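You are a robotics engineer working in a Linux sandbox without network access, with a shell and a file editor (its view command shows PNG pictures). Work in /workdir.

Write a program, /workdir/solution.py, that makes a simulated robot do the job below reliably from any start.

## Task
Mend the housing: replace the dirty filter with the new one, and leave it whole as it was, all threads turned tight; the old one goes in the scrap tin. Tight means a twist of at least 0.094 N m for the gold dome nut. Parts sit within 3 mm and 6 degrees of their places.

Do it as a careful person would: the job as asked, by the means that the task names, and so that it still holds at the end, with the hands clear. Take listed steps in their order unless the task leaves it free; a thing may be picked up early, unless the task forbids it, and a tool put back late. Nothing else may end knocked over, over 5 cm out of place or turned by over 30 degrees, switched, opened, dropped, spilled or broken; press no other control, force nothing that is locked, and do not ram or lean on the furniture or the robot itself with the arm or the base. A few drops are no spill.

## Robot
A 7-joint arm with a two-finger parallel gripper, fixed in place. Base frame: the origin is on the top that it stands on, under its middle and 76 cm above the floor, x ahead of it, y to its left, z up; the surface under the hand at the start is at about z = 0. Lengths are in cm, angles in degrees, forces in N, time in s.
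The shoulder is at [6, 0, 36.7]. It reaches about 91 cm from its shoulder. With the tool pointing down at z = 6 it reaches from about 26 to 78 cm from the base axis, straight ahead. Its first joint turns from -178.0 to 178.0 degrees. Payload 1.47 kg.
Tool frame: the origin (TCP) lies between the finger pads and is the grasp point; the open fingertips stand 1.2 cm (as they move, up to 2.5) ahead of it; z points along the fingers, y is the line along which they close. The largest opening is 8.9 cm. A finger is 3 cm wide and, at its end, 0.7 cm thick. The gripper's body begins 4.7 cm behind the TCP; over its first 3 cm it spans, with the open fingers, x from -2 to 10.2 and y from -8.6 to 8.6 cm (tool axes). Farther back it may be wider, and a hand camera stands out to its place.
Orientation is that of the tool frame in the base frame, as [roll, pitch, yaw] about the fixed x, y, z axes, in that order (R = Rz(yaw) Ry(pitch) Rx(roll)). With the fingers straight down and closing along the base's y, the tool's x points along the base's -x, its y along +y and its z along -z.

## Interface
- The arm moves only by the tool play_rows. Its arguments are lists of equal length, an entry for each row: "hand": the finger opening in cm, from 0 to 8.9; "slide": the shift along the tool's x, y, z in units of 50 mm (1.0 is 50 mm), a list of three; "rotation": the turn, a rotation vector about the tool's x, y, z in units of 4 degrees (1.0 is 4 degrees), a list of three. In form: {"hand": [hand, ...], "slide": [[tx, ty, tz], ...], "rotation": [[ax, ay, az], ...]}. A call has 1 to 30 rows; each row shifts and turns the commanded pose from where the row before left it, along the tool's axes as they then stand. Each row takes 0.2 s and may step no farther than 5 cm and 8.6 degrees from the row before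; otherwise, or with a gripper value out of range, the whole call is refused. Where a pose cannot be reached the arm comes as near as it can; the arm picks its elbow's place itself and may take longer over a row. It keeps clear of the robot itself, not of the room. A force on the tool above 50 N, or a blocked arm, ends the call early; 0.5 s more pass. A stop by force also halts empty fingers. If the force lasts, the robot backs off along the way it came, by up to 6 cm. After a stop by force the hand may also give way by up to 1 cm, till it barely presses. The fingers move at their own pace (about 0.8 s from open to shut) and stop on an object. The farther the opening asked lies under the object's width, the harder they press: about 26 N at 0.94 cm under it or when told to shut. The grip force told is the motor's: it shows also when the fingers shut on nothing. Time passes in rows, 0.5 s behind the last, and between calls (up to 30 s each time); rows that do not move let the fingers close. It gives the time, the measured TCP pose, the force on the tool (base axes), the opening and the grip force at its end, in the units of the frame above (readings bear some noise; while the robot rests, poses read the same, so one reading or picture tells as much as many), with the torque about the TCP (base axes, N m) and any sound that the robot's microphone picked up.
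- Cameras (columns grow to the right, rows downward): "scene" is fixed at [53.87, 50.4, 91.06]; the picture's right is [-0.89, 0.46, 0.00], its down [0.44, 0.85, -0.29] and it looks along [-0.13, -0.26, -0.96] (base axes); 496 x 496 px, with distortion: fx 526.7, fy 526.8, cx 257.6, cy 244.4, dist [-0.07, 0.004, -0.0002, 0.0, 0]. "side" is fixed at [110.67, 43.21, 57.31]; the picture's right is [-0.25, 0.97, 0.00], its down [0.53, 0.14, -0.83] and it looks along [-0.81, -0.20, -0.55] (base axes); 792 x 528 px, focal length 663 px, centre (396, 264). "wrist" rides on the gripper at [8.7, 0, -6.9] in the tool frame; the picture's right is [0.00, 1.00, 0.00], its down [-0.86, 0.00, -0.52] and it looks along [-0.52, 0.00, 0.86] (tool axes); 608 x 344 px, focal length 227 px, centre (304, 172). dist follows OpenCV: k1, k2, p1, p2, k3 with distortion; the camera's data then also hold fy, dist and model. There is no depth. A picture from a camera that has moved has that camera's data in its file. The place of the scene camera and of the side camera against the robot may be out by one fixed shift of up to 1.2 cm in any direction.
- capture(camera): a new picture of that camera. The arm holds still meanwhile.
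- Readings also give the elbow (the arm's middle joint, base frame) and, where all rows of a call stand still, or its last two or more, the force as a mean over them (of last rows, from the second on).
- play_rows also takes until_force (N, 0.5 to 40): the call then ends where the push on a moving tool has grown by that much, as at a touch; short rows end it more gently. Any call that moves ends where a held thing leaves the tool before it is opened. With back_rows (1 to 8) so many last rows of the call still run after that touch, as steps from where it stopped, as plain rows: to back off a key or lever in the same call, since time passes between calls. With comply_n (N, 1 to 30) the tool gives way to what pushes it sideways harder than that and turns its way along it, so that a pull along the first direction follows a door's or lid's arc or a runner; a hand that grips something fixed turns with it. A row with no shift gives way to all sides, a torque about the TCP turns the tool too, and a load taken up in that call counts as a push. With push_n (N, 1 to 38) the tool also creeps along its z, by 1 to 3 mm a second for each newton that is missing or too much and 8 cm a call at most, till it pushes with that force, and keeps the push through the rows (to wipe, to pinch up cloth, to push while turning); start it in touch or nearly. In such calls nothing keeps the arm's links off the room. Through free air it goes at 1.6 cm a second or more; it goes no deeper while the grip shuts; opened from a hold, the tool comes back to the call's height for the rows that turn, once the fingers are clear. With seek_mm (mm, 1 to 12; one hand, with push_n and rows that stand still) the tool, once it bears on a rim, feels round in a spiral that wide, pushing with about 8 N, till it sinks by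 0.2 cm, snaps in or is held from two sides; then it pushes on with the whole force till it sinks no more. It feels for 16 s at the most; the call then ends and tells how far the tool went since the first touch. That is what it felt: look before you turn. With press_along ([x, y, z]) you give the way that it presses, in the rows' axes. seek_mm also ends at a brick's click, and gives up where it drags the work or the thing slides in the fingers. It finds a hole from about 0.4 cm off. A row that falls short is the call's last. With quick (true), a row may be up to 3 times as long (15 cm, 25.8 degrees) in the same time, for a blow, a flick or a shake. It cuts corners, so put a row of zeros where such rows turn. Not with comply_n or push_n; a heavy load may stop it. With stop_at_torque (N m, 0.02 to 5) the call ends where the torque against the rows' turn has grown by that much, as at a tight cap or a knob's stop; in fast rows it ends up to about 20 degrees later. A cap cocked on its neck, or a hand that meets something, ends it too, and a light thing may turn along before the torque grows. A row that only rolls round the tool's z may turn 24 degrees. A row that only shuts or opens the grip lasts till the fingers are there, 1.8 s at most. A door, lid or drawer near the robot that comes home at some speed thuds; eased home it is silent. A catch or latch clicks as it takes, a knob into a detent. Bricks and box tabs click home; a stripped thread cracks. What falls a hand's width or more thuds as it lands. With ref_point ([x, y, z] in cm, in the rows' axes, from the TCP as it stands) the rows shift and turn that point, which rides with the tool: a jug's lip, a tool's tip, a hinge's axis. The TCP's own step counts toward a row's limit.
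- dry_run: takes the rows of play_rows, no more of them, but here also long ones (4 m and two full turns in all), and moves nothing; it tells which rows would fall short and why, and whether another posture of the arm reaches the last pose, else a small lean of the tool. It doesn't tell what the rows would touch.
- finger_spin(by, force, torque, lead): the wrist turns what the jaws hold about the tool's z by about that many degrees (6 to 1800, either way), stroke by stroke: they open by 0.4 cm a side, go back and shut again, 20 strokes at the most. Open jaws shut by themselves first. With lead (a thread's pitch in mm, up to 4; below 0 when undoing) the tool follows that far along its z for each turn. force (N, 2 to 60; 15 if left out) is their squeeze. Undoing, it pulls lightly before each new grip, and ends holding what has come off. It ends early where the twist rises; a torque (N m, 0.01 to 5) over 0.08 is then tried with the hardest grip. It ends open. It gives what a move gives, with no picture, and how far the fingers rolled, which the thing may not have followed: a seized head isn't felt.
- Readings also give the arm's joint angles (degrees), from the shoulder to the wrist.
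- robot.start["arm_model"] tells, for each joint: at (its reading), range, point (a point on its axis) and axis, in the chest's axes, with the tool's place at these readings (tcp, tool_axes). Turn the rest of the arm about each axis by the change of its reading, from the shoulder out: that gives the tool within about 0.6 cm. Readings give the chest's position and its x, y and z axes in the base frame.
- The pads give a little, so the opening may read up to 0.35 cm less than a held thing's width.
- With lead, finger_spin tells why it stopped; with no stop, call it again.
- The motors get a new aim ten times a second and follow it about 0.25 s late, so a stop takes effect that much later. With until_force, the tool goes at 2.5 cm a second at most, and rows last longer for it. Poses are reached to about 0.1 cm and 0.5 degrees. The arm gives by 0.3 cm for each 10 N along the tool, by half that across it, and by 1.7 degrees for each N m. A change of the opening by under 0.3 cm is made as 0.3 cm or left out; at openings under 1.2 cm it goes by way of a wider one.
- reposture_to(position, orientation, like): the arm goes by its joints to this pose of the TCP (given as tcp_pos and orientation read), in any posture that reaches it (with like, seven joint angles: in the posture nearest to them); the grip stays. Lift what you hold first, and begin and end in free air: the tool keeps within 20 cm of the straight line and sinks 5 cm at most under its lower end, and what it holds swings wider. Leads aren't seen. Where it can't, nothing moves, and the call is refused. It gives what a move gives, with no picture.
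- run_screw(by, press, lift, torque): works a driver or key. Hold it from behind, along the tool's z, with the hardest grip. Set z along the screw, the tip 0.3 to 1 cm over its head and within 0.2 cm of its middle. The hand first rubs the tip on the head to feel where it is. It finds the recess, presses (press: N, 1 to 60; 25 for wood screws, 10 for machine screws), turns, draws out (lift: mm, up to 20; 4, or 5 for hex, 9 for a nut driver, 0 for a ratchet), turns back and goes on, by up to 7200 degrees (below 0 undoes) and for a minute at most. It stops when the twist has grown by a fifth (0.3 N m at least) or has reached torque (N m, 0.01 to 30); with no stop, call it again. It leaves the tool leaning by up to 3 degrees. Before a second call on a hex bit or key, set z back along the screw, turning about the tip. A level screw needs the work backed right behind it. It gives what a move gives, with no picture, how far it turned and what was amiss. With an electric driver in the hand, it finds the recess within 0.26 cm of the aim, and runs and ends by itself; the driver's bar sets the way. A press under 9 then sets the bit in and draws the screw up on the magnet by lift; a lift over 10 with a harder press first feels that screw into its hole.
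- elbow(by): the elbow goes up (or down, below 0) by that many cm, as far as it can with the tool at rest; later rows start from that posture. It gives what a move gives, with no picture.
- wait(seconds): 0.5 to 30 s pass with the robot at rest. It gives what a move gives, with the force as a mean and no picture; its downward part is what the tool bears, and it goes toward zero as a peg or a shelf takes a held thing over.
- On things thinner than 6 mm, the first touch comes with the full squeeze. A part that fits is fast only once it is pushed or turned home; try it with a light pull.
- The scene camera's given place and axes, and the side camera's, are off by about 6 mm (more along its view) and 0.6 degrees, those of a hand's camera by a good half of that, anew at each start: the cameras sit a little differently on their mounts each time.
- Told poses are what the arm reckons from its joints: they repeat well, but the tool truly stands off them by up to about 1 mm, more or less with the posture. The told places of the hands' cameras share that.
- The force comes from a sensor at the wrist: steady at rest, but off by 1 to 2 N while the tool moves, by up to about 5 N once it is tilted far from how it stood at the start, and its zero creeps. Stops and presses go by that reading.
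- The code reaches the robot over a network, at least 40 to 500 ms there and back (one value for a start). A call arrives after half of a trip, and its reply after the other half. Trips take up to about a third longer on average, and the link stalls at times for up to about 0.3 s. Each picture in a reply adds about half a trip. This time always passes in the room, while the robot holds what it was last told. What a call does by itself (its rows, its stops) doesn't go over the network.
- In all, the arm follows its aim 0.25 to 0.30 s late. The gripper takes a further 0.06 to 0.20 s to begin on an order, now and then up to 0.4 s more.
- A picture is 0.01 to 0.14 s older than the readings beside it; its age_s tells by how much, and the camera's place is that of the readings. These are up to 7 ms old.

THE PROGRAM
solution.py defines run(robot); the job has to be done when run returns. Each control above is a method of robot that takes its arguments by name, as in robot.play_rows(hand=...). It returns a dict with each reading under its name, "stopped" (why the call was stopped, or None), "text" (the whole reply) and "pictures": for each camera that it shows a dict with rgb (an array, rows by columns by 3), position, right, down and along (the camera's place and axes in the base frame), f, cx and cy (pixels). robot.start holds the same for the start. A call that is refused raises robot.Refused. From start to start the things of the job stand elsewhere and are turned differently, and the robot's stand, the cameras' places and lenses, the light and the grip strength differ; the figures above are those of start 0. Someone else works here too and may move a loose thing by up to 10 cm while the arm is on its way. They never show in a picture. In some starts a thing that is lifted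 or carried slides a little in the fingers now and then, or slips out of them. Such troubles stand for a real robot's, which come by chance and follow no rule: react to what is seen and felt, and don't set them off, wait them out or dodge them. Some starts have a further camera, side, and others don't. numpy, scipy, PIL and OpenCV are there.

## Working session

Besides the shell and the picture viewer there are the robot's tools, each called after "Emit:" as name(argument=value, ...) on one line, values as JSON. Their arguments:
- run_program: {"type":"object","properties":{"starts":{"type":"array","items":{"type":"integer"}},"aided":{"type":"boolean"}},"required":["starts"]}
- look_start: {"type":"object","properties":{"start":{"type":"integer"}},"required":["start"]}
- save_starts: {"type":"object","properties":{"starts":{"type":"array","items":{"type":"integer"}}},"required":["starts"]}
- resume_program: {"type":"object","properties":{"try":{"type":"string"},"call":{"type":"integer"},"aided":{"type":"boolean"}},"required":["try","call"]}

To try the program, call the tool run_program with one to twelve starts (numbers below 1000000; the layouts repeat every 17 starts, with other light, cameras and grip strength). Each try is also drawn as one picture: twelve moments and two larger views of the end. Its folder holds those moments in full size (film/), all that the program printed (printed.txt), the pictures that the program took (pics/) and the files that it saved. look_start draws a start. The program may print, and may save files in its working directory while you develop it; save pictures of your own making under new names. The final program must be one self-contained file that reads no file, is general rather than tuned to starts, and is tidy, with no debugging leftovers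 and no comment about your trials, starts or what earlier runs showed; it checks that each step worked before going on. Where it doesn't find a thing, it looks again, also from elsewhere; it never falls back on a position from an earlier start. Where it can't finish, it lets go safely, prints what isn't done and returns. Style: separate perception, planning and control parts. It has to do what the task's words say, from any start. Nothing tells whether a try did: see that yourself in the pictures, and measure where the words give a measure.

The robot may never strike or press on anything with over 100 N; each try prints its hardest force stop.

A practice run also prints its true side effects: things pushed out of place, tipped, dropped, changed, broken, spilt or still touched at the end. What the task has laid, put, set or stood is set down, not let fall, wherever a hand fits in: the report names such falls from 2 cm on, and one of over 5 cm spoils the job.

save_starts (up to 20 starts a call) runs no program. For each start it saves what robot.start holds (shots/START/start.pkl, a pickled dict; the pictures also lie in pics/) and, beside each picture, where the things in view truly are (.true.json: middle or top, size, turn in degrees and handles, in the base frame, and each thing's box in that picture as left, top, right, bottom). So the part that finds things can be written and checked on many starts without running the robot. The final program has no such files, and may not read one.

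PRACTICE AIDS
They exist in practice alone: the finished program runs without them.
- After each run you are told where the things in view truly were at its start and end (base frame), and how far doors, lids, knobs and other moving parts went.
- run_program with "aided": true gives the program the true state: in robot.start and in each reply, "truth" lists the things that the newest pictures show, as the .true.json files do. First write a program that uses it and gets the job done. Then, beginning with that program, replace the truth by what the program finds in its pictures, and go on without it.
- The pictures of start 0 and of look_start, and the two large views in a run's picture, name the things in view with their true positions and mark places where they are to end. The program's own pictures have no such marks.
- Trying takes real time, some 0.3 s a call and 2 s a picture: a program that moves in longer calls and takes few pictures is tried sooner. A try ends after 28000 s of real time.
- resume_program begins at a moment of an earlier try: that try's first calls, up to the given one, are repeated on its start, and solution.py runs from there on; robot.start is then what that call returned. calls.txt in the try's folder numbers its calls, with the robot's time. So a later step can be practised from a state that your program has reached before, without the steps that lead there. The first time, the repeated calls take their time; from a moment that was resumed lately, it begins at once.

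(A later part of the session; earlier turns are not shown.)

```bash
cd /workdir && sed -n 331,640p src/4_job*
```

```text
    def back_off(self):
        """Set down whatever is held, where it is, and take the hand away."""
        arm = self.arm
        if arm.load:
            with suppress(Lost):
                arm.move_z(0.0, step=0.4, touch=3)
        with suppress(Lost):
            arm.set_fingers(min(8.9, arm.width + 1.6))
            arm.rise(25.0, step=1.5)

    # ---- Taking and putting

    def way_to(self, tool):
        """A pose high over things, and one 4 cm before the tool's pose."""
        before = tool @ Pose(-4 * UP)
        height = max(self.place.level(CLEAR_Z + 0.1 * (180 - before.tilt)), before.p[2] + 1)
        return Pose(at_height(before.p, height), before.R), before

    def choose_hold(self, part):
        for hold in islice(plan_holds(self.place, part), 60):
            if hold.usual or self.arm.reaches(*self.way_to(hold.tool), hold.tool):
                return hold
        raise Trouble(f"the {part.shape.name} lies out of reach")

    def come_near(self, part, hold):
        over, before = self.way_to(hold.tool)
        self.arm.set_fingers(hold.shape.opening)
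        self.arm.travel(over)
        if not part.mounted:
            part.tried.append((part.pose.p, hold.tool))
            self.arm.approach(before)

    def drag_out(self, part, hold):
        """Drag a part out of a corner, or the leaflet away from it, and see where it then lies."""
        self.come_near(part, hold)
        self.arm.settle(self.arm.aim)
        self.arm.approach(hold.tool.shifted(-0.5 * UP), step=0.4, leeway=1.4)
        self.arm.wipe(hold.drag)
        self.withdraw()
        self.eyes.find(part, part.pose.p)

    def take(self, part, hold):
        """Grip a part and lift it a little."""
        arm, place, eyes, shape = self.arm, self.place, self.eyes, part.shape
        if part.mounted and shape is NUT:
            return self.unscrew(part)
        self.come_near(part, hold)
        if part.mounted:
            eyes.update_cover()
        elif hold.usual:
            part.pose = eyes.see(shape, part.pose, eyes.look())
        pose = place.pose_of(part)
        if hold.usual:
            hold = max(usual_holds(shape, pose), key=lambda other: np.trace(other.tool.R.T @ arm.aim.R))
        self.reach_round(hold.tool @ Pose((0 if hold.usual else 0.15) * UP))
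        if hold.usual and shape is NUT:
            self.grip_flats()
        else:
            arm.grip(hold.shape)
        self.held = arm.tool.inverse() @ pose
        self.held.p[1] = (hold.tool.inverse() @ pose).p[1]      # the fingers centre what they pinch
        if hold.usual and shape is not CAP:
            self.held.R = hand_axes(0)
        part.mounted, part.pose = False, None
        arm.move_z(arm.aim.p[2] + 0.8, step=0.3)
        part.tried.clear()

    def reach_round(self, tool):
        self.arm.settle(tool @ Pose(-4 * UP))
        self.arm.approach(tool, step=0.5, leeway=0.5)

    def carry(self, part, tool):
        """Carry the held part, low and slowly and with the hand level, till it is over the tool's pose."""
        arm, place, held = self.arm, self.place, self.held
        route = plan_route(place, part, held, arm.aim.p, tool.p)
        arm.rise(max(route[0, 2], turning_height(place, part, held, arm.aim)), CARRY_STEP)
        if arm.aim.tilt < 174:
            arm.move(Pose(arm.aim.p, hand_axes(arm.heading)))
        route[-1, 2] = max(route[-1, 2], turning_height(place, part, held, tool) + 0.5)
        end = Pose(route[-1], hand_axes(heading_of(tool.R)))
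        arm.follow(route, leaned(end, end.p).R, CARRY_STEP)

    def set_down(self, tool):
        """Lower the held part till it bears; returns how far over the tool's pose that is."""
        arm = self.arm
        arm.settle(Pose(at_height(tool.p, arm.aim.p[2]), tool.R), CARRY_STEP)
        if not arm.move_z(tool.p[2] - 1.5, step=0.25, touch=3):
            raise Lost(f"the {arm.load.name} found nothing to rest on")
        return arm.tool.p[2] - tool.p[2]

    def withdraw(self, back=3.0):
        """Open the fingers a little, draw them back and up out of all things, and level the hand."""
        arm, clear = self.arm, self.place.level(CLEAR_Z)
        if arm.opening < arm.width - 0.3 or arm.load:
            arm.set_fingers(arm.load.opening if arm.load else min(8.9, arm.width + 1.3))
        if arm.aim.p[2] < clear and arm.aim.tilt < 174:
            for way in (-back * arm.aim.R[:, 2], 3 * UP):
                with suppress(Lost):        # the arm may not be able to go both ways
                    arm.move(arm.aim.shifted(way), step=1.0)
        elif arm.aim.p[2] < clear:
            arm.move_z(arm.aim.p[2] + 3, step=1.0)
        arm.move(within_reach(Pose(at_height(arm.aim.p, max(arm.aim.p[2], clear)), hand_axes(arm.heading))))

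    def let_go(self, part):
        part.pose = self.arm.tool @ self.held
        self.withdraw(back=0.0)

    def choose_parking(self, part, reserved):
        arm = self.arm
        for tool in islice(plan_parking(self.place, part, arm.load, self.held, arm.aim.p, reserved), 100):
            level = Pose(tool.p + 3 * UP, hand_axes(heading_of(tool.R)))
            if tool.tilt > 174 or arm.reaches(level, Pose(level.p, tool.R), tool):
                return tool
        raise Trouble(f"there is no room on the board for the {part.shape.name}")

    def park(self, part):
        """Set the held part down on the board, leaving room for the cap."""
        place, arm, reserved = self.place, self.arm, []
        if self.cap.mounted:
            spots = plan_parking(place, self.cap, CAP, Pose(CAP.hang * UP, hand_axes(0)), place.cover.p)
            reserved = [(point, 1.8) for spot in islice(spots, 1) for point in spot(ring(3.0, 0, 8))]
        for _ in range(3):
            tool = self.choose_parking(part, reserved)
            self.carry(part, tool)
            if self.set_down(tool) < 1.0:
                break
            reserved.append((tool.p, 4.0))
            arm.rise(arm.aim.p[2] + 1.5, CARRY_STEP)
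        self.let_go(part)
        part.pose = resting(part.shape, part.pose, place.level(BOARD_Z))

    def scrap(self, part):
        place, eyes = self.place, self.eyes
        tool = plan_scrapping(place, part.shape, self.held)
        self.carry(part, tool.shifted(2.8 * UP))
        seen = find_tin(eyes.look(), place.cover, 2.0)      # its far side shows
        if seen is None or apart(*(tin.pose([tin.half[0], 0, 0]) for tin in (seen, place.tin))) > 1.8:
            raise Lost("the tin is not where it was")
        if self.set_down(tool) > 1.5:
            raise Lost("something is in the way over the tin")
        self.let_go(part)
        part.pose = resting(part.shape, part.pose, place.level(TIN_FLOOR_Z))
        part.pose = eyes.see(part.shape, part.pose, eyes.look())

    def line_up(self, part, rise):
        """Bring the held part over its seat and measure both; returns the seat."""
        place, shape = self.place, part.shape
        heading = place.cover.yaw + (90 if shape is NUT else 0)
        self.carry(part, plan_insertion(shape, self.held, place.seat(part).shifted(rise * UP), heading))
        self.held = self.eyes.see_held(shape, self.held, self.eyes.update_cover())
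        return place.seat(part)

    def insert(self, part):
        """Lower the new filter into the bore, or the cap over the studs."""
        arm, shape = self.arm, part.shape
        for _ in range(2):
            seat = self.line_up(part, 2.8)
            tool = plan_insertion(shape, self.held, seat, arm.heading)
            if self.set_down(tool) > 0.3:       # it may only have brushed a side
                arm.move_z(tool.p[2] - 1.0, step=0.25, touch=7)
            if arm.tool.p[2] > tool.p[2] + 0.5:
                arm.feel_in()
            if arm.tool.p[2] < tool.p[2] + 0.6:
                part.mounted = True
                self.withdraw()
                return
        raise Lost(f"the {shape.name} does not go home")

    # ---- The nuts

    def grip_flats(self):
        """Grip an upright nut; if it is met by its corners, grip it again half a side on."""
        arm = self.arm
        arm.grip(NUT)
        if arm.width > NUT.width + 0.15:
            arm.set_fingers(NUT.opening)
            arm.roll(-30 * np.sign(arm.heading - bearing(arm.aim.p)))
            arm.grip(NUT)

    def held_by_thread(self, slack):
        """Pull lightly on the gripped nut. `slack` is the upward force with free fingers."""
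        arm, z = self.arm, self.arm.aim.p[2]
        for lift in (0.27, 0.42, 0.57, 0.72):
            arm.move_z(z + lift)
            if slack - arm.push > 2.0:
                arm.move_z(z + 0.05)
                return True
        return False

    def stroke(self, way):
        """The whole sides of the nut by which the hand can turn that way (1 undoes)."""
        return 60 * round((bearing(self.arm.aim.p) + way * HALF_STROKE - self.arm.heading) / 60)

    def swing_back(self, nut, way):
        """Let go of the nut on its stud and turn the hand that way, ready for the next stroke."""
        arm = self.arm
        arm.set_fingers(NUT.opening)
        arm.roll(self.stroke(way))
        arm.move(Pose(self.place.pose_of(nut).p + NUT.hang * UP, hand_axes(arm.heading)))

    def unscrew(self, nut):
        """Turn a nut off its stud, stroke by stroke, and end holding it."""
        arm, place = self.arm, self.place
        arm.set_fingers(NUT.opening)
        arm.travel(self.eyes.station(max(nut.seat.p[0], -1.5), 0, CLEAR_Z, 0, 0))
        view = self.eyes.update_cover()
        flats = self.eyes.see(NUT, place.pose_of(nut), view).yaw
        first = bearing(place.seat(nut).p) - HALF_STROKE
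        self.reach_round(Pose(place.pose_of(nut).p + NUT.hang * UP, hand_axes(first + wrap(flats - first, 60))))
        for _ in range(20):
            slack = arm.push
            self.grip_flats()
            angle = self.stroke(1)
            arm.roll(angle)
            nut.rise = min(nut.rise + THREAD_PITCH * angle / 360, NUT_TRAVEL + 0.1)
            if not self.held_by_thread(slack):
                self.held = Pose(NUT.hang * UP, hand_axes(0))
                nut.mounted, nut.pose = False, None
                return
            self.swing_back(nut, -1)
        raise Trouble("the nut does not come off")

    def screw_on(self, nut):
        """Start the held nut on its stud, run it down and tighten it."""
        arm, twists = self.arm, []
        self.start_thread(nut)
        nut.mounted, nut.rise = True, NUT_TRAVEL
        for count in range(20):
            nut.rise = max(nut.rise - 0.16, 0.08)
            self.swing_back(nut, 1)
            if count % 4 == 0:
                idle = arm.lasting_twist()
            self.grip_flats()
            if twist := self.run_down(idle):
                twists.append(twist)
                if twist > 1.1 * TIGHT or len(twists) == 3:
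                    break
        if not twists:
            raise Trouble("the nut does not come to its seat")
        nut.rise, nut.twist = 0.0, max(twists)
        print(f"The nut is tightened with {nut.twist:.3f} N m.")
        arm.set_fingers(NUT.opening)
        arm.rise(self.place.level(CLEAR_Z))

    def start_thread(self, nut):
        arm = self.arm
        for _ in range(2):
            on_tip = self.line_up(nut, NUT_TRAVEL + 0.2).shifted(NUT_TRAVEL * UP)
            slack = arm.push
            if abs(self.set_down(plan_insertion(NUT, self.held, on_tip, bearing(on_tip.p) + HALF_STROKE))) < 0.6:
                arm.roll(-2 * HALF_STROKE, step=8, about=at_height(self.held.p, 0))
                if slack - arm.push > 2.5 or self.held_by_thread(slack):
                    return
        raise Lost("the nut does not catch the thread")

    def run_down(self, idle):
        """Turn the gripped nut on by a stroke; returns the twist if it has come tight, else 0."""
        arm = self.arm
        end = arm.heading + self.stroke(-1)
        while arm.heading > end + 1:
            if arm.roll(end - arm.heading, step=12, stop_at_torque=0.05) and (twist := self.tighten(idle)):
                return twist
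        return 0.0

    def tighten(self, idle):
        """Turn on in small steps till the twist is firm or the nut's corners begin to part the
        fingers; returns the highest twist that lasted, or 0 if the nut still runs freely."""
        arm, twists, best = self.arm, [0.0, 0.0], 0.0
        for count in range(30):
            arm.roll(-2 if twists[-1] > TIGHT else -4)
            twists.append(arm.lasting_twist() - idle)
            best = max(best, np.mean(twists[-3:]))
            if best > FIRM or arm.width > NUT.width + 0.095 or (count > 3 and best < 0.04):
                break
        if best < 0.06:
            return 0.0
        for _ in range(3):      # what the fingers cannot give steadily, they give in short tugs
            if best < AMPLE:
                tugs = []
                for _ in range(3):
                    arm.roll(7)
                    arm.roll(-7)
                    tugs.append(arm.lasting_twist() - idle)
                best = max(best, np.mean(tugs))
        return best


def run(robot):
    job = Job(robot)
    steps = job.steps()
    for index, (_, step) in enumerate(steps):
        try:
            step()
        except (Trouble, Lost, robot.Refused) as reason:
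            job.back_off()
            print(f"Stopped, as {reason}. Not done: " + "; ".join(name for name, _ in steps[index:]) + ".")
            return
    print("Done: the new filter is in, the nuts are tight and the dirty filter is in the tin.")
```

```bash
cd /workdir && cat dev/t31.py && cat dev/ed1.py && cat dev/drill.py && cat dev/inj.py && cat dev/wrap.py
```

```text
exec(open('/workdir/dev/hx.py').read())
import time
def ang(R):
    h=heading_of(R); e=Rotation.from_matrix(hand_axes(h).T@R).as_euler('XYZ',degrees=True); return f"h{wrap(h):.0f} r{e[0]:.0f} p{e[1]:.0f}"
# J7 model against logs
err=[]
for d in glob.glob('runs/031*'):
    for l in open(d+'/log.txt'):
        m=re.search(r'play .* (\[[^]]*\]) (\[[^]]*\]) F .* J (\[[^]]*\])',l)
        if m:
            t=Pose(np.array(eval(m[1])),turn('xyz',eval(m[2]))); J=eval(m[3])
            if t.tilt<150: err.append((round(180-t.tilt),round(wrist_twist(t)),abs(J[6]),J[2]))
print(err[::9])
job,S,V=rebuild('runs/029_start176',11); pl=job.place; nut=job.nuts[1]; nut.mounted=False; job.nuts[0].mounted=True
for p,R in [((3.55,1.66,.75),lying(90)),((4,-1.75,.9),np.eye(3)),((3,2,.75),lying(-60)),((4.3,-1.5,.75),lying(20)),((3,-12.4,-2.07),lying(40)),((3,-12.4,-1.92),np.eye(3)),((-8,-4,-.87),lying(10)),((-14,6,-.87),lying(120))]:
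    nut.pose=Pose(pl.cover(p),R); t0=time.time(); h=next(plan_holds(pl,nut))
    txt=f"{p} awk{h.awkwardness:.0f} c{hand_cost(pl,h.tool,h.shape,nut):.0f} w{h.shape.width} {ang(h.tool.R)} held{(h.tool.inverse()@nut.pose).p.round(1)} {None if h.drag is None else h.drag.round(1)} {time.time()-t0:.0f}s"
    if h.drag is None:
        held=h.tool.inverse()@nut.pose; nut.pose=None; t=next(plan_parking(pl,nut,h.shape,held,h.tool.p)); txt+=f" -> {t.p.round(0)} {ang(t.R)} J{wrist_twist(t):.0f} c{hand_cost(pl,t,h.shape,nut):.0f} {time.time()-t0:.0f}s"
    print(txt)
import re
def sub(fn, old, new, count=1):
    s=open(fn).read(); assert s.count(old)>=1, (fn, old[:60]); assert count!=1 or s.count(old)==1, (fn,'many',old[:60])
    open(fn,'w').write(s.replace(old,new))
def cut(fn, start, end, new):
    s=open(fn).read(); i=s.index(start); j=s.index(end,i) if end else len(s)
    open(fn,'w').write(s[:i]+new+s[j:])
H,S,P,A,J=['/workdir/src/'+n for n in ('0_head.py','1_see.py','2_plan.py','3_arm.py','4_job.py')]

# ---- development drill: drop one part again and again ----
def _drill(robot):
    job = Job(robot); arm, place = job.arm, job.place
    rng = np.random.default_rng(int(robot.start['pictures']['wrist']['rgb'].sum()))
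    job.survey(); first, second = job.nuts
    if MODE == 'nut': part = second if rng.random() < 0.75 else first
    else:
        job.remove(first); job.remove(second); part = job.cap
        if MODE != 'cap': job.remove(job.cap); part = job.old
        if MODE == 'new': job.discard(); part = job.new
    for cycle in range(CYCLES):
        st = {'dropped': False, 'ok': False}
        def deliver(part):
            if st['dropped']:
                job.park(part); st['ok'] = True; return
            st['dropped'] = True
            r = rng.uniform(*RADII); a = rng.uniform(0, 360)
            spot = place.cover(part.seat.p + r * turn('z', a)[:, 0])
            if place.cover.inverse()(spot)[1] > 5: spot = place.cover(place.cover.inverse()(spot) * [1, -1, 1])
            route = plan_route(place, part, job.held, arm.aim.p, spot)
            arm.rise(route[0, 2], CARRY_STEP); arm.follow(route, hand_axes(bearing(spot) + rng.uniform(-60, 60)), 1.8)
            arm.set_fingers(part.shape.opening); _say('INJ', cycle)
            arm.set_fingers(max(0, part.shape.width - 1.3)); arm.load = None
            t = [t for t in job.robot_truth(part)]
            print(f"#{cycle} call {robot.n} drop from", place.cover.inverse()(route[-1]).round(1), '->', t)
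            raise Lost('-')
        job.transfer(part, deliver, lambda: st['ok'])
def _truth(self, part):
    T = self.arm.robot.capture(camera='scene').get('truth') or []
    name = {'nut': 'gold dome nut', 'cap': 'housing cap'}.get(part.shape.name, part.shape.name)
    return [f"{self.place.cover.inverse()(t['centre']).round(1)} t{t['tilt']}" for t in T if name in t['name'] and not (name[0] == 'g' and abs(t['centre'][2] - 8.2) < 0.15)]
Job.robot_truth = _truth
_choose0 = Job.choose_hold
def _choose(self, part):
    h = _choose0(self, part)
    if not h.usual:
        hd = heading_of(h.tool.R); e = Rotation.from_matrix(hand_axes(hd).T @ h.tool.R).as_euler('XYZ', degrees=True)
        print(f"   {'drag' if h.drag is not None else 'hold'} {part.shape.name} at {self.place.cover.inverse()(part.pose.p).round(1)} t{part.pose.tilt:.0f} awk{h.awkwardness:.0f} c{hand_cost(self.place, h.tool, h.shape, part):.0f} w{h.shape.width} h{wrap(hd):.0f} r{e[0]:.0f} p{e[1]:.0f}", '' if h.drag is None else h.drag.round(1)[:2])
    return h
Job.choose_hold = _choose
def _run0(robot):
    try: _drill(robot); print('drill done')
    except (Trouble, Lost) as e: print('FAILED', e)

# ---- development fault injection ----
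_carry0 = Job.carry; _INJ = {'seen': set()}
def _carry(self, part, tool):
    arm, place = self.arm, self.place
    if 'rng' not in _INJ: _INJ['rng'] = np.random.default_rng(int(arm.robot.start['pictures']['wrist']['rgb'].sum()))
    rng = _INJ['rng']; names = [f.function for f in _in.stack(0)]
    step = next(n for n in names if n in ('remove', 'discard', 'fit', 'fasten'))
    key = (id(part), step)
    if key in _INJ['seen'] or 'recover' in names or 'rearrange' in names: return _carry0(self, part, tool)
    _INJ['seen'].add(key); u = rng.random()
    if u > P_DROP: return _carry0(self, part, tool)
    if part.shape is not CAP and rng.random() < P_LAY:
        _pr = plan_release; globals()['plan_release'] = lambda s, h: (62, True)
        t = next(plan_parking(place, part, part.shape, self.held, place.cover([rng.uniform(-18, 5), rng.uniform(-8, 8), 0]))); globals()['plan_release'] = _pr
        _carry0(self, part, t.shifted(2.5 * UP)); arm.move(Pose(arm.aim.p, t.R)); arm.move(t.shifted(0.6 * UP), 0.9); print('INJ lay', step, part.shape.name, t.p.round(1))
        arm.set_fingers(part.shape.opening); arm.move(arm.aim @ Pose(-4 * UP)); arm.move(Pose(arm.aim.p + 3 * UP, hand_axes(arm.heading)))
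    else:
        route = plan_route(place, part, self.held, arm.aim.p, tool.p)
        arm.rise(route[0, 2], CARRY_STEP); route[-1, 2] = max(route[-1, 2], tool.p[2] + 0.5)
        w = 0.3 + np.maximum(route[:, 2] - route[:, 2].min(), 0) / 3
        k = rng.choice(len(route), p=w / w.sum()) + 1
        arm.follow(route[:k], arm.aim.R, CARRY_STEP); print('INJ drop', step, part.shape.name, route[k - 1].round(1))
        arm.set_fingers(part.shape.opening)
    _say('INJ', step, part.shape.name)
    arm.set_fingers(max(0, part.shape.width - 1.3)); arm.load = part.shape; arm.check_load()
    raise Lost('injected')
Job.carry = _carry


# ---- development logger ----
import pickle as _pk, inspect as _in, traceback as _tb
_LOG = open('log.txt', 'w'); _SH = []
def _say(*a): print(*a, file=_LOG, flush=True)
def _who(): return '>'.join(f.function for f in _in.stack(0)[2:9][::-1] if f.function not in ('<lambda>', 'run', '_run0', 'play', '<module>', 'g','call','_run_code','_run_module_as_main'))[-44:]
class _R:
    def __init__(s, r): s.r = r; s.start = r.start; s.Refused = r.Refused; s.n = 0; s.last = r.start
    def __getattr__(s, k):
        def call(**kw):
            rep = getattr(s.r, k)(**kw); s.n += 1
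            if k == 'dry_run': _say(s.n, 'dry', rep['text'][:90])
            elif k == 'capture' and kw['camera'] != 'wrist': pass
            elif k == 'capture':
                rep['tcp'] = s.last; rep['tag'] = _who(); rep['mount'] = _JOB[0].eyes.mount.copy(); _SH.append(rep)
                _say(s.n, 'PIC', len(_SH) - 1, _who(), ' ; '.join(f"{t['name'].split()[-1] if 'filter' not in t['name'][-6:] else t['name'][:3]} {t['centre']} y{t['yaw']:.0f} t{t['tilt']}" for t in rep.get('truth') or [] if any(n in t['name'] for n in ('nut', 'cap', 'new', 'dirty', 'side cover'))))
            else:
                s.last = rep
                ex = ' | '.join(l for l in rep['text'].split('\n') if l.split(':')[0] not in ('t','tcp_pos','orientation','wrist_force','ft_torque','width','grasp_force','joint angles','elbow','chest position','chest axes','mean force') and 'joints allow' not in l)
                _say(s.n, k[:4], _who(), rep['t'], rep['tcp_pos'], rep['orientation'], 'F', rep['wrist_force'], 'T', rep['ft_torque'][2], 'w', rep['width'], f"g{rep['grasp_force']:.0f}", 'J', [round(j) for j in rep['joint angles']], ex[:200])
            return rep
        return call
_JOB = []
_init0 = Job.__init__
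def _init(s, r): _init0(s, r); _JOB.append(s)
Job.__init__ = _init
_fit0 = fit_part
def fit_part(shape, views, guess, *a, **k):
    r = _fit0(shape, views, guess, *a, **k); _say('   fit', shape.name, len(views), round(r[0], 2), r[1].p.round(2), 'y', round(r[1].yaw, 1), 't', round(r[1].tilt, 1), 'from', guess.p.round(2)); return r
_tc0 = track_cover
def track_cover(*a, **k):
    r = _tc0(*a, **k); _say('   cover', r and (r.p.round(2), round(r.yaw, 2))); return r
_run0 = run
def run(robot):
    try: _run0(_R(robot))
    except Exception: print(_tb.format_exc())
    _pk.dump(_SH, open('shots.pkl', 'wb')); j = _JOB[0]; _say('mount', j.eyes.mount.round(3))
```

```bash
cd /workdir && cat src/1_see*
```

```text
# ======================================================================================
# Perception
# ======================================================================================

class View:
    """A picture and its camera; `mount` corrects the camera's told pose, `gains` its colours."""

    def __init__(self, picture, mount=np.zeros(6), gains=np.ones(3)):
        self.picture = picture
        self.rgb = (picture["rgb"] * gains).astype(np.float32)
        red, green, blue = np.moveaxis(self.rgb, 2, 0)
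        light = (red + green + blue) / 3
        # Lightness, goldness (about nil on wood) and redness, for the light around each pixel.
        self.colour = np.dstack([light, 2.5 * (0.73 * green - blue), 1.5 * (red - green)])
        self.colour /= cv2.GaussianBlur(light, (0, 0), 8)[..., None] + 20
        self.remount(mount)

    def remount(self, mount):
        axes = np.array([self.picture[k] for k in ("right", "down", "along")], float).T
        told = Pose(np.array(self.picture["position"], float), Rotation.from_matrix(axes).as_matrix())
        self.camera = told @ Pose(mount[:3], Rotation.from_rotvec(mount[3:]).as_matrix())

    def project(self, points):
        pic = self.picture
        local = (points - self.camera.p) @ self.camera.R
        depth = np.maximum(local[..., 2], 1e-3)
        x, y = local[..., 0] / depth, local[..., 1] / depth
        if pic.get("dist") is not None:
            k1, k2, p1, p2, k3 = pic["dist"]
            r2 = np.minimum(x * x + y * y, 1.5)
            gain = 1 + r2 * (k1 + r2 * (k2 + r2 * k3))
            x, y = (x * gain + 2 * p1 * x * y + p2 * (r2 + 2 * x * x),
                    y * gain + 2 * p2 * x * y + p1 * (r2 + 2 * y * y))
        return np.stack([pic["cx"] - 0.5 + pic["f"] * x,
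                         pic["cy"] - 0.5 + pic.get("fy", pic["f"]) * y], -1)

    def shows(self, points, margin=0):
        pixels = self.project(points)
        size = np.array(self.rgb.shape[1::-1])
        return np.all((pixels >= margin) & (pixels <= size - 1 - margin), -1)

    def sample(self, points, image):
        return read_pixels(image, self.project(points))


def read_pixels(image, pixels):
    pixels = np.clip(pixels, -10, 10000).astype(np.float32)
    return cv2.remap(image, pixels[..., 0], pixels[..., 1], cv2.INTER_LINEAR,
                     borderMode=cv2.BORDER_REPLICATE)


# ---- The cover, by its bolt bosses ---------------------------------------------------

def boss_likeness(view, grid, step):
    """How much each point of a level grid looks like the middle of a boss."""
    r = np.linalg.norm(level_grid(np.zeros(3), 0.88, step), axis=-1)
    soft = max(0.08, 1.5 * step)
    template = (np.clip((r - BOSS_HOLE) / soft + 0.5, 0, 1)
                * np.clip((BOSS_RADIUS - r) / soft + 0.5, 0, 1))
    mask = (r < 0.84).astype(np.float32)
    template = ((template - template[mask > 0].mean()) * mask).astype(np.float32)
    grey = view.sample(grid, view.rgb.mean(2))
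    mean = cv2.filter2D(grey, -1, mask / mask.sum())
    variance = cv2.filter2D(grey * grey, -1, mask / mask.sum()) - mean * mean
    likeness = cv2.filter2D(grey, -1, template / np.linalg.norm(template))
    return likeness / np.sqrt((np.maximum(variance, 0) + 36) * mask.sum()) * view.shows(grid, 3)


def search_cover(view, centre, half):
    """The best place for the pattern of bosses in a square, as (score, pose)."""
    grid = level_grid(centre, half, 0.1)
    likeness = np.maximum(boss_likeness(view, grid, 0.1), 0)
    likeness = cv2.blur(cv2.dilate(likeness, np.ones((5, 5))), (3, 3))[::2, ::2]
    grid, pad, size = grid[::2, ::2], 60, len(likeness)
    padded = np.pad(likeness, pad)
    middle = np.array([8.0, 0, 0])
    best = (0.0, None)
    for yaw in np.arange(-180, 180, 1.5):
        R = turn("z", yaw)
        shifts = np.rint((BOSSES - middle) @ R.T / 0.2).astype(int) + pad
        total = sum(padded[j:j + size, i:i + size] for i, j, _ in shifts) / len(BOSSES)
        if total.max() > best[0]:
            cell = np.unravel_index(total.argmax(), total.shape)
            best = (float(total.max()), Pose(grid[cell] - R @ middle, R))
    return best


def sight_bosses(view, cover, reach):
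    """(boss, pixel) for each boss that shows within `reach` of where it is expected."""
    step, rim, sightings = 0.04, 22, []
    for boss in BOSSES:
        if not view.shows(cover(boss), 12):
            continue
        grid = level_grid(cover(boss), reach + rim * step, step)
        likeness = boss_likeness(view, grid, step)[rim:-rim, rim:-rim]
        j, i = np.unravel_index(likeness.argmax(), likeness.shape)
        if likeness[j, i] < 0.62 or min(i, j) == 0 or max(i, j) == len(likeness) - 1:
            continue
        fine = [0.5 * (a - c) / (a - 2 * b + c - 1e-9)
                for a, b, c in (likeness[j, i - 1:i + 2], likeness[j - 1:j + 2, i])]
        sightings.append((boss, view.project(grid[j + rim, i + rim] + step * np.r_[fine, 0])))
    return sightings


def track_cover(view, cover, reach):
    """The cover's pose from one calibrated view, or None if too few bosses agree."""
    sightings = sight_bosses(view, cover, reach)
    if len(sightings) < 2:
        return None
    bosses, pixels = map(np.array, zip(*sightings))

    def pose(x):
        return Pose(at_height(x, cover.p[2]), turn("z", x[2]))

    fit = least_squares(lambda x: (view.project(pose(x)(bosses)) - pixels).ravel(),
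                        [*cover.p[:2], cover.yaw], loss="soft_l1", f_scale=0.3)
    agreeing = np.linalg.norm(fit.fun.reshape(-1, 2), axis=1) < 1.0
    unmoved = apart(pose(fit.x)(BOSSES), cover(BOSSES)).max() < 0.5
    return pose(fit.x) if agreeing.sum() >= (2 if unmoved else 3) else None


def calibrate(views, cover):
    """The hand camera's mount and the cover's pose that explain all views, or None."""
    def pose(x):
        return Pose(x[6:9], turn("z", x[9]))

    def misses(x, sightings):
        rows = []
        for view, seen in zip(views, sightings):
            view.remount(x[:6])
            rows += [view.project(pose(x)(boss)) - pixel for boss, pixel in seen]
        return np.concatenate(rows + [x[:3] * 0.3, x[3:6] * 15])

    x = np.r_[np.zeros(6), cover.p, cover.yaw]
    for reach in (1.3, 0.6, 0.3):
        sightings = [sight_bosses(view, pose(x), reach) for view in views]
        if sum(map(len, sightings)) < 2.5 * len(views):
            return None
        x = least_squares(misses, x, args=(sightings,), loss="soft_l1", f_scale=0.3).x
        misses(x, sightings)
    confirmed = sum(len(seen) >= 2 for seen in sightings)
    return (x[:6], pose(x)) if confirmed >= len(views) - 1 else None


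def colour_gains(view, cover):
    """What takes the colour cast out of the camera's pictures, judged by the cover's grey dome."""
    dome = cover(np.vstack([ring(radius, 2.7, x=10.6) for radius in (1.5, 2.5, 3.5)]))
    seen = np.median(view.sample(dome[None], view.rgb)[0], axis=0) + 1
    return DOME_TINT * seen[1] / seen


# ---- Loose parts, by their edges -----------------------------------------------------

def visible_edges(shape, pose, view):
    """Points on the part's edges in its own frame: places, tangents, and which are outline."""
    flat = [view.project(pose(solid)).astype(np.float32) for solid in shape.solids]
    hulls = [cv2.convexHull(f, returnPoints=False).ravel() for f in flat]
    places, tangents = [], []
    for k, (solid, hull) in enumerate(zip(shape.solids, hulls)):
        corners = solid[np.r_[hull, hull[0]]]
        run = np.r_[0, np.cumsum(np.linalg.norm(np.diff(flat[k][np.r_[hull, hull[0]]], axis=0), axis=1))]
        count = int(np.clip(run[-1] / 3, 30, 80))
        for s in (np.arange(count) + 0.5) * run[-1] / count:
            i = min(np.searchsorted(run, s) - 1, len(hull) - 1)
            side = corners[i + 1] - corners[i]
            place = corners[i] + side * (s - run[i]) / (run[i + 1] - run[i] + 1e-9)
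            pixel = tuple(map(float, view.project(pose(place))))
            if all(cv2.pointPolygonTest(flat[m][hulls[m]], pixel, False) < 0
                   for m in range(len(flat)) if m != k):
                places.append(place)
                tangents.append(side / np.linalg.norm(side))
    outline = len(places)
    eye = pose.inverse()(view.camera.p)
    for x, z, radius in shape.circles:
        if (eye[2] - z) * np.sign(z) > 0.15 * np.linalg.norm(eye):
            places += list(ring(radius, z, 20, x))
            tangents += list(ring(1, 0, 20, phase=90))
    return np.array(places), np.array(tangents), np.arange(len(places)) < outline


def edge_support(shape, edges, view, image, span, places, rotations):
    """For each of many poses, how well the picture's edges follow the part's (0 to 1)."""
    points, tangents, outline = edges
    world = points @ rotations.transpose(0, 2, 1) + places[:, None]
    pixels = view.project(world)
    along = view.project(world + 0.05 * tangents @ rotations.transpose(0, 2, 1)) - pixels
    along *= span / (np.linalg.norm(along, axis=-1, keepdims=True) + 1e-9)
    outward = np.stack([along[..., 1], -along[..., 0]], -1)
    step = read_pixels(image, pixels - outward) - read_pixels(image, pixels + outward)
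    drift = read_pixels(image, pixels - along) - read_pixels(image, pixels + along)
    strength = np.linalg.norm(step, axis=-1) - np.linalg.norm(drift, axis=-1)
    if shape.colour == "gold":
        strength = np.where(outline, step[..., 1] + 0.3 * strength, strength)
    return np.mean(strength / (np.abs(strength) + 0.3), axis=1)


def fit_part(shape, views, guess, shift, twist, frame=np.eye(3), rounds=12):
    """Refine a part's pose till its edges lie on those in the pictures: (support, pose).

    `shift` and `twist` tell how far off the guess may be along and about the axes of `frame`.
    """
    random = np.random.default_rng(0)
    spread = np.r_[shift, np.radians(twist)]
    free = spread > 0
    mean, scatter = np.zeros(free.sum()), np.eye(free.sum())

    def poses(samples):
        offsets = np.zeros((len(samples), 6))
        offsets[:, free] = samples * spread[free]
        return (guess.p + offsets[:, :3] @ frame.T,
                Rotation.from_rotvec(offsets[:, 3:] @ frame.T).as_matrix() @ guess.R)

    def best_pose():
        places, rotations = poses(mean[None])
        return Pose(places[0], rotations[0])

    for index in range(rounds):
        if index % 3 == 0:
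            blur, span = (1.6, 2.2) if index == 0 else (0.7, 1.1)
            looks = [(visible_edges(shape, best_pose(), view), view,
                      cv2.GaussianBlur(view.colour, (0, 0), blur), span) for view in views]
        samples = random.multivariate_normal(mean, scatter, 100 * free.sum())
        support = np.mean([edge_support(shape, *look, *poses(samples)) for look in looks], axis=0)
        elite = samples[np.argsort(0.004 * (samples ** 2).sum(1) - support)[:len(samples) // 12]]
        mean, scatter = elite.mean(0), 0.25 * scatter + np.cov(elite.T)
    support = np.mean([edge_support(shape, *look, *poses(mean[None])) for look in looks])
    return float(support), best_pose()


def has_colour(shape, rgb):
    red, green, blue = np.moveaxis(rgb + 2, -1, 0)
    if shape.colour == "gold":
        return (blue < 0.62 * green) & (green > 0.6 * red)
    if shape.colour == "grey":
        return (blue > 0.8 * red) & (green > 65)
    return (green < 85) & (red < 1.7 * green) & (red > green)


def colour_share(shape, view, points):
    """The share of the points at which the picture has the part's colour."""
    return float(has_colour(shape, view.sample(points[None], view.rgb)).mean())


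def lying(heading):
    """A part on its side, with its top end toward `heading`."""
    return turn("yz", [90, heading])


def resting(shape, pose, floor):
    """A part's pose once it has come to rest at that height, on an end or on its side."""
    if shape is CAP or abs(pose.R[2, 2]) > 0.7:
        over = 180 if shape is CAP and pose.tilt > 90 else 0
        return Pose(at_height(pose.p, floor + shape.height / 2), turn("xz", [over, pose.yaw]))
    return Pose(at_height(pose.p, floor + shape.width / 2), lying(azimuth(pose.R[:, 2])))


def other_ways(shape, pose, floor):
    """Poses in which a part at about this place might have been mistaken for this one."""
    if shape is NUT:
        return [resting(shape, Pose(pose.p, R), floor) for R in [np.eye(3), *map(lying, range(0, 360, 40))]]
    return [Pose(pose.p + 0.5 * UP, turn("zyz", [-heading, 30, heading]) @ pose.R) for heading in range(0, 360, 60)]


def search_part(shape, view, centre, half, ground, keep=4):
    """The likeliest poses of a part that rests on `ground(points)` near `centre`."""
    step = 0.15 if shape is NUT else 0.3
    ways = [(turn("z", yaw), shape.height / 2) for yaw in np.arange(0, shape.period or 1, 15)]
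    if shape is not CAP:
        ways += [(lying(heading), shape.width / 2) for heading in range(0, 360, 20)]
    floor = level_grid(centre, half, step)
    floor[..., 2] = ground(floor)
    coloured = has_colour(shape, cv2.GaussianBlur(view.rgb, (0, 0), 1.0)).astype(np.float32)
    image = cv2.GaussianBlur(view.colour, (0, 0), 1.4)
    found = []
    for R, height in ways:
        grid = floor + height * UP
        share = cv2.blur(view.sample(grid, coloured), (int(0.7 * shape.width / step) | 1,) * 2)
        places = grid[(share > 0.55) & view.shows(grid, 5)]
        tiles = np.floor(places[:, 0] / 8) * 1000 + np.floor(places[:, 1] / 8)
        for tile in np.unique(tiles):
            batch = places[tiles == tile]
            edges = [e[::2] for e in visible_edges(shape, Pose(batch.mean(0), R), view)]
            support = edge_support(shape, edges, view, image, 2.0, batch, R[None])
            found += [(support[i], Pose(batch[i], R)) for i in np.argsort(-support)[:30]]
    chosen = []
    for _, pose in sorted(found, key=lambda entry: -entry[0]):
        if not any(apart(pose.p, other.p) < shape.width and pose.R[:, 2] @ other.R[:, 2] > 0.5
                   for other in chosen):
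            chosen.append(pose)
            if len(chosen) == keep:
                break
    return chosen


def fit_loose_part(shape, views, guess, ground):
    """(support, pose) of a part seen from several sides; one that rests flat is put flat."""
    support, pose = fit_part(shape, views, guess, (0.4, 0.4, 0.6), (9, 9, 10))
    flat = resting(shape, pose, ground(pose.p))
    gap, likeness = abs(flat.p[2] - pose.p[2]), abs(flat.R[:, 2] @ pose.R[:, 2])
    if gap < 0.6 and likeness > 0.93:
        flat_support, flat = fit_part(shape, views, flat, (0.3, 0.3, 0), (0, 0, 8))
        if flat_support > support - 0.05 or (gap < 0.25 and likeness > 0.995):
            return max(support, flat_support), flat
    return support, pose


def right_side_of_cap(views, pose):
    """The cap's pose, or that pose turned over, by whether the face in view has the recess."""
    def facing(view):
        eye = pose.inverse()(view.camera.p)
        return eye[2] / np.linalg.norm(eye)

    view, over = max(views, key=lambda view: abs(facing(view))), Pose(np.zeros(3), turn("x", 180))
    face = pose if facing(view) > 0 else pose @ over
    rings = face([ring(radius, 0.82, 48) for radius in CAP_RECESS + np.linspace(-0.27, 0.27, 7)])
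    light = view.sample(rings, view.rgb.mean(2))
    contrast = np.median(np.abs(light[2:] - light[:-2]).max(0)) / np.median(light)
    return face @ over if contrast > 0.12 else face


def locate_part(shape, views, guesses, ground, is_free):
    """(support, pose) of the best fit from any of the guesses to a place that `is_free`."""
    def best_fit(guesses):
        fits = [fit_loose_part(shape, views, guess, ground) for guess in guesses]
        return max((fit for fit in fits if is_free(fit[1].p)), key=lambda fit: fit[0], default=(0.0, None))

    support, pose = best_fit(guesses)
    if pose and support < 0.55:
        rival = best_fit(other_ways(shape, pose, ground(pose.p)))
        if rival[0] > support + 0.03:
            support, pose = rival
    return support, right_side_of_cap(views, pose) if pose and shape is CAP else pose


def filter_in_bore(shape, view, seat):
    """Whether the top of that filter shows where it stands out of the bore."""
    top = replace(shape, solids=[np.vstack([ring(1.85, 1.6, 48), ring(1.85, 2.0, 48)])])
    support, pose = fit_part(top, [view], seat, (0.2, 0.2, 0), (0, 0, 0))
    return support > 0.25 and colour_share(shape, view, pose(ring(1.35, 2.0))) > 0.6


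# ---- The board, the tin and the leaflet, by their colours ----------------------------

def largest_slab(mask, grid, yaw):
    """The rectangle round the biggest patch of a mask, its x nearest to `yaw`; or None."""
    mask = cv2.morphologyEx(mask.astype(np.uint8), cv2.MORPH_OPEN, np.ones((3, 3)))
    count, labels, stats, _ = cv2.connectedComponentsWithStats(mask)
    if count < 2:
        return None
    points = grid[labels == 1 + stats[1:, cv2.CC_STAT_AREA].argmax()]
    R = turn("z", yaw + wrap(cv2.minAreaRect(points[:, :2].astype(np.float32))[2] - yaw, 90))
    low, high = (points @ R).min(0), (points @ R).max(0)
    return Slab(Pose(R @ (low + high) / 2, R), (high - low)[:2] / 2)


def find_tin(view, cover, least=4.0):
    """The rim of the red tin, or None; `least` is smaller where the hand hides some of it."""
    grid = level_grid(cover([8, 0, TIN_RIM_Z]), 40, 0.2)
    red, green, _ = np.moveaxis(view.sample(grid, view.rgb), -1, 0)
    tin = largest_slab((red > 1.7 * green + 8) & view.shows(grid), grid, cover.yaw)
    return tin if tin and least < tin.half.min() and tin.half.max() < 7 else None


def find_board(view, cover):
    """The top of the wooden board that the cover lies on, or None."""
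    middle = cover([4, 0, BOARD_Z])
    grid = level_grid(middle, 38, 0.25)
    rgb = view.sample(grid, cv2.GaussianBlur(view.rgb, (0, 0), 1.0)) + 2
    warmth = np.log(rgb[..., 0] / rgb[..., 2])
    wooden = (warmth > 0.3) & (rgb[..., 1] > 0.65 * rgb[..., 0]) & view.shows(grid)
    near = wooden & (apart(grid, middle) < 14)
    if near.sum() < 200:
        return None
    wooden &= warmth > np.median(warmth[near]) - 0.11
    wooden &= rgb[..., 1] > 0.68 * np.median(rgb[near][:, 1])
    board = largest_slab(wooden, grid, cover.yaw)
    return board if board and np.abs(board.half - BOARD_HALF).max() < 2.5 else None



def find_leaflet(view, board):
    """The white leaflet's lower edge behind the board, as a pose with its x along it; or None."""
    along = np.linspace([-12, 0, 0], [14, 0, 0], 53)
    light = view.rgb.min(2)

    def contrast(line):
        inside, outside = view.sample(line([along + [0, y, 0] for y in (-0.15, 0.15)]), light)
        return np.mean((inside - outside) / (inside + outside + 20))

    lines = [board.pose @ Pose(np.array([0, -board.half[1] - gap, BENCH_Z - BOARD_Z + 0.3]), R)
             for R in turn("z", np.arange(-9, 9.1, 0.6)[:, None]) for gap in np.arange(1.2, 8, 0.06)]
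    best = max(lines, key=contrast)
    return best if contrast(best) > 0.06 else None
```

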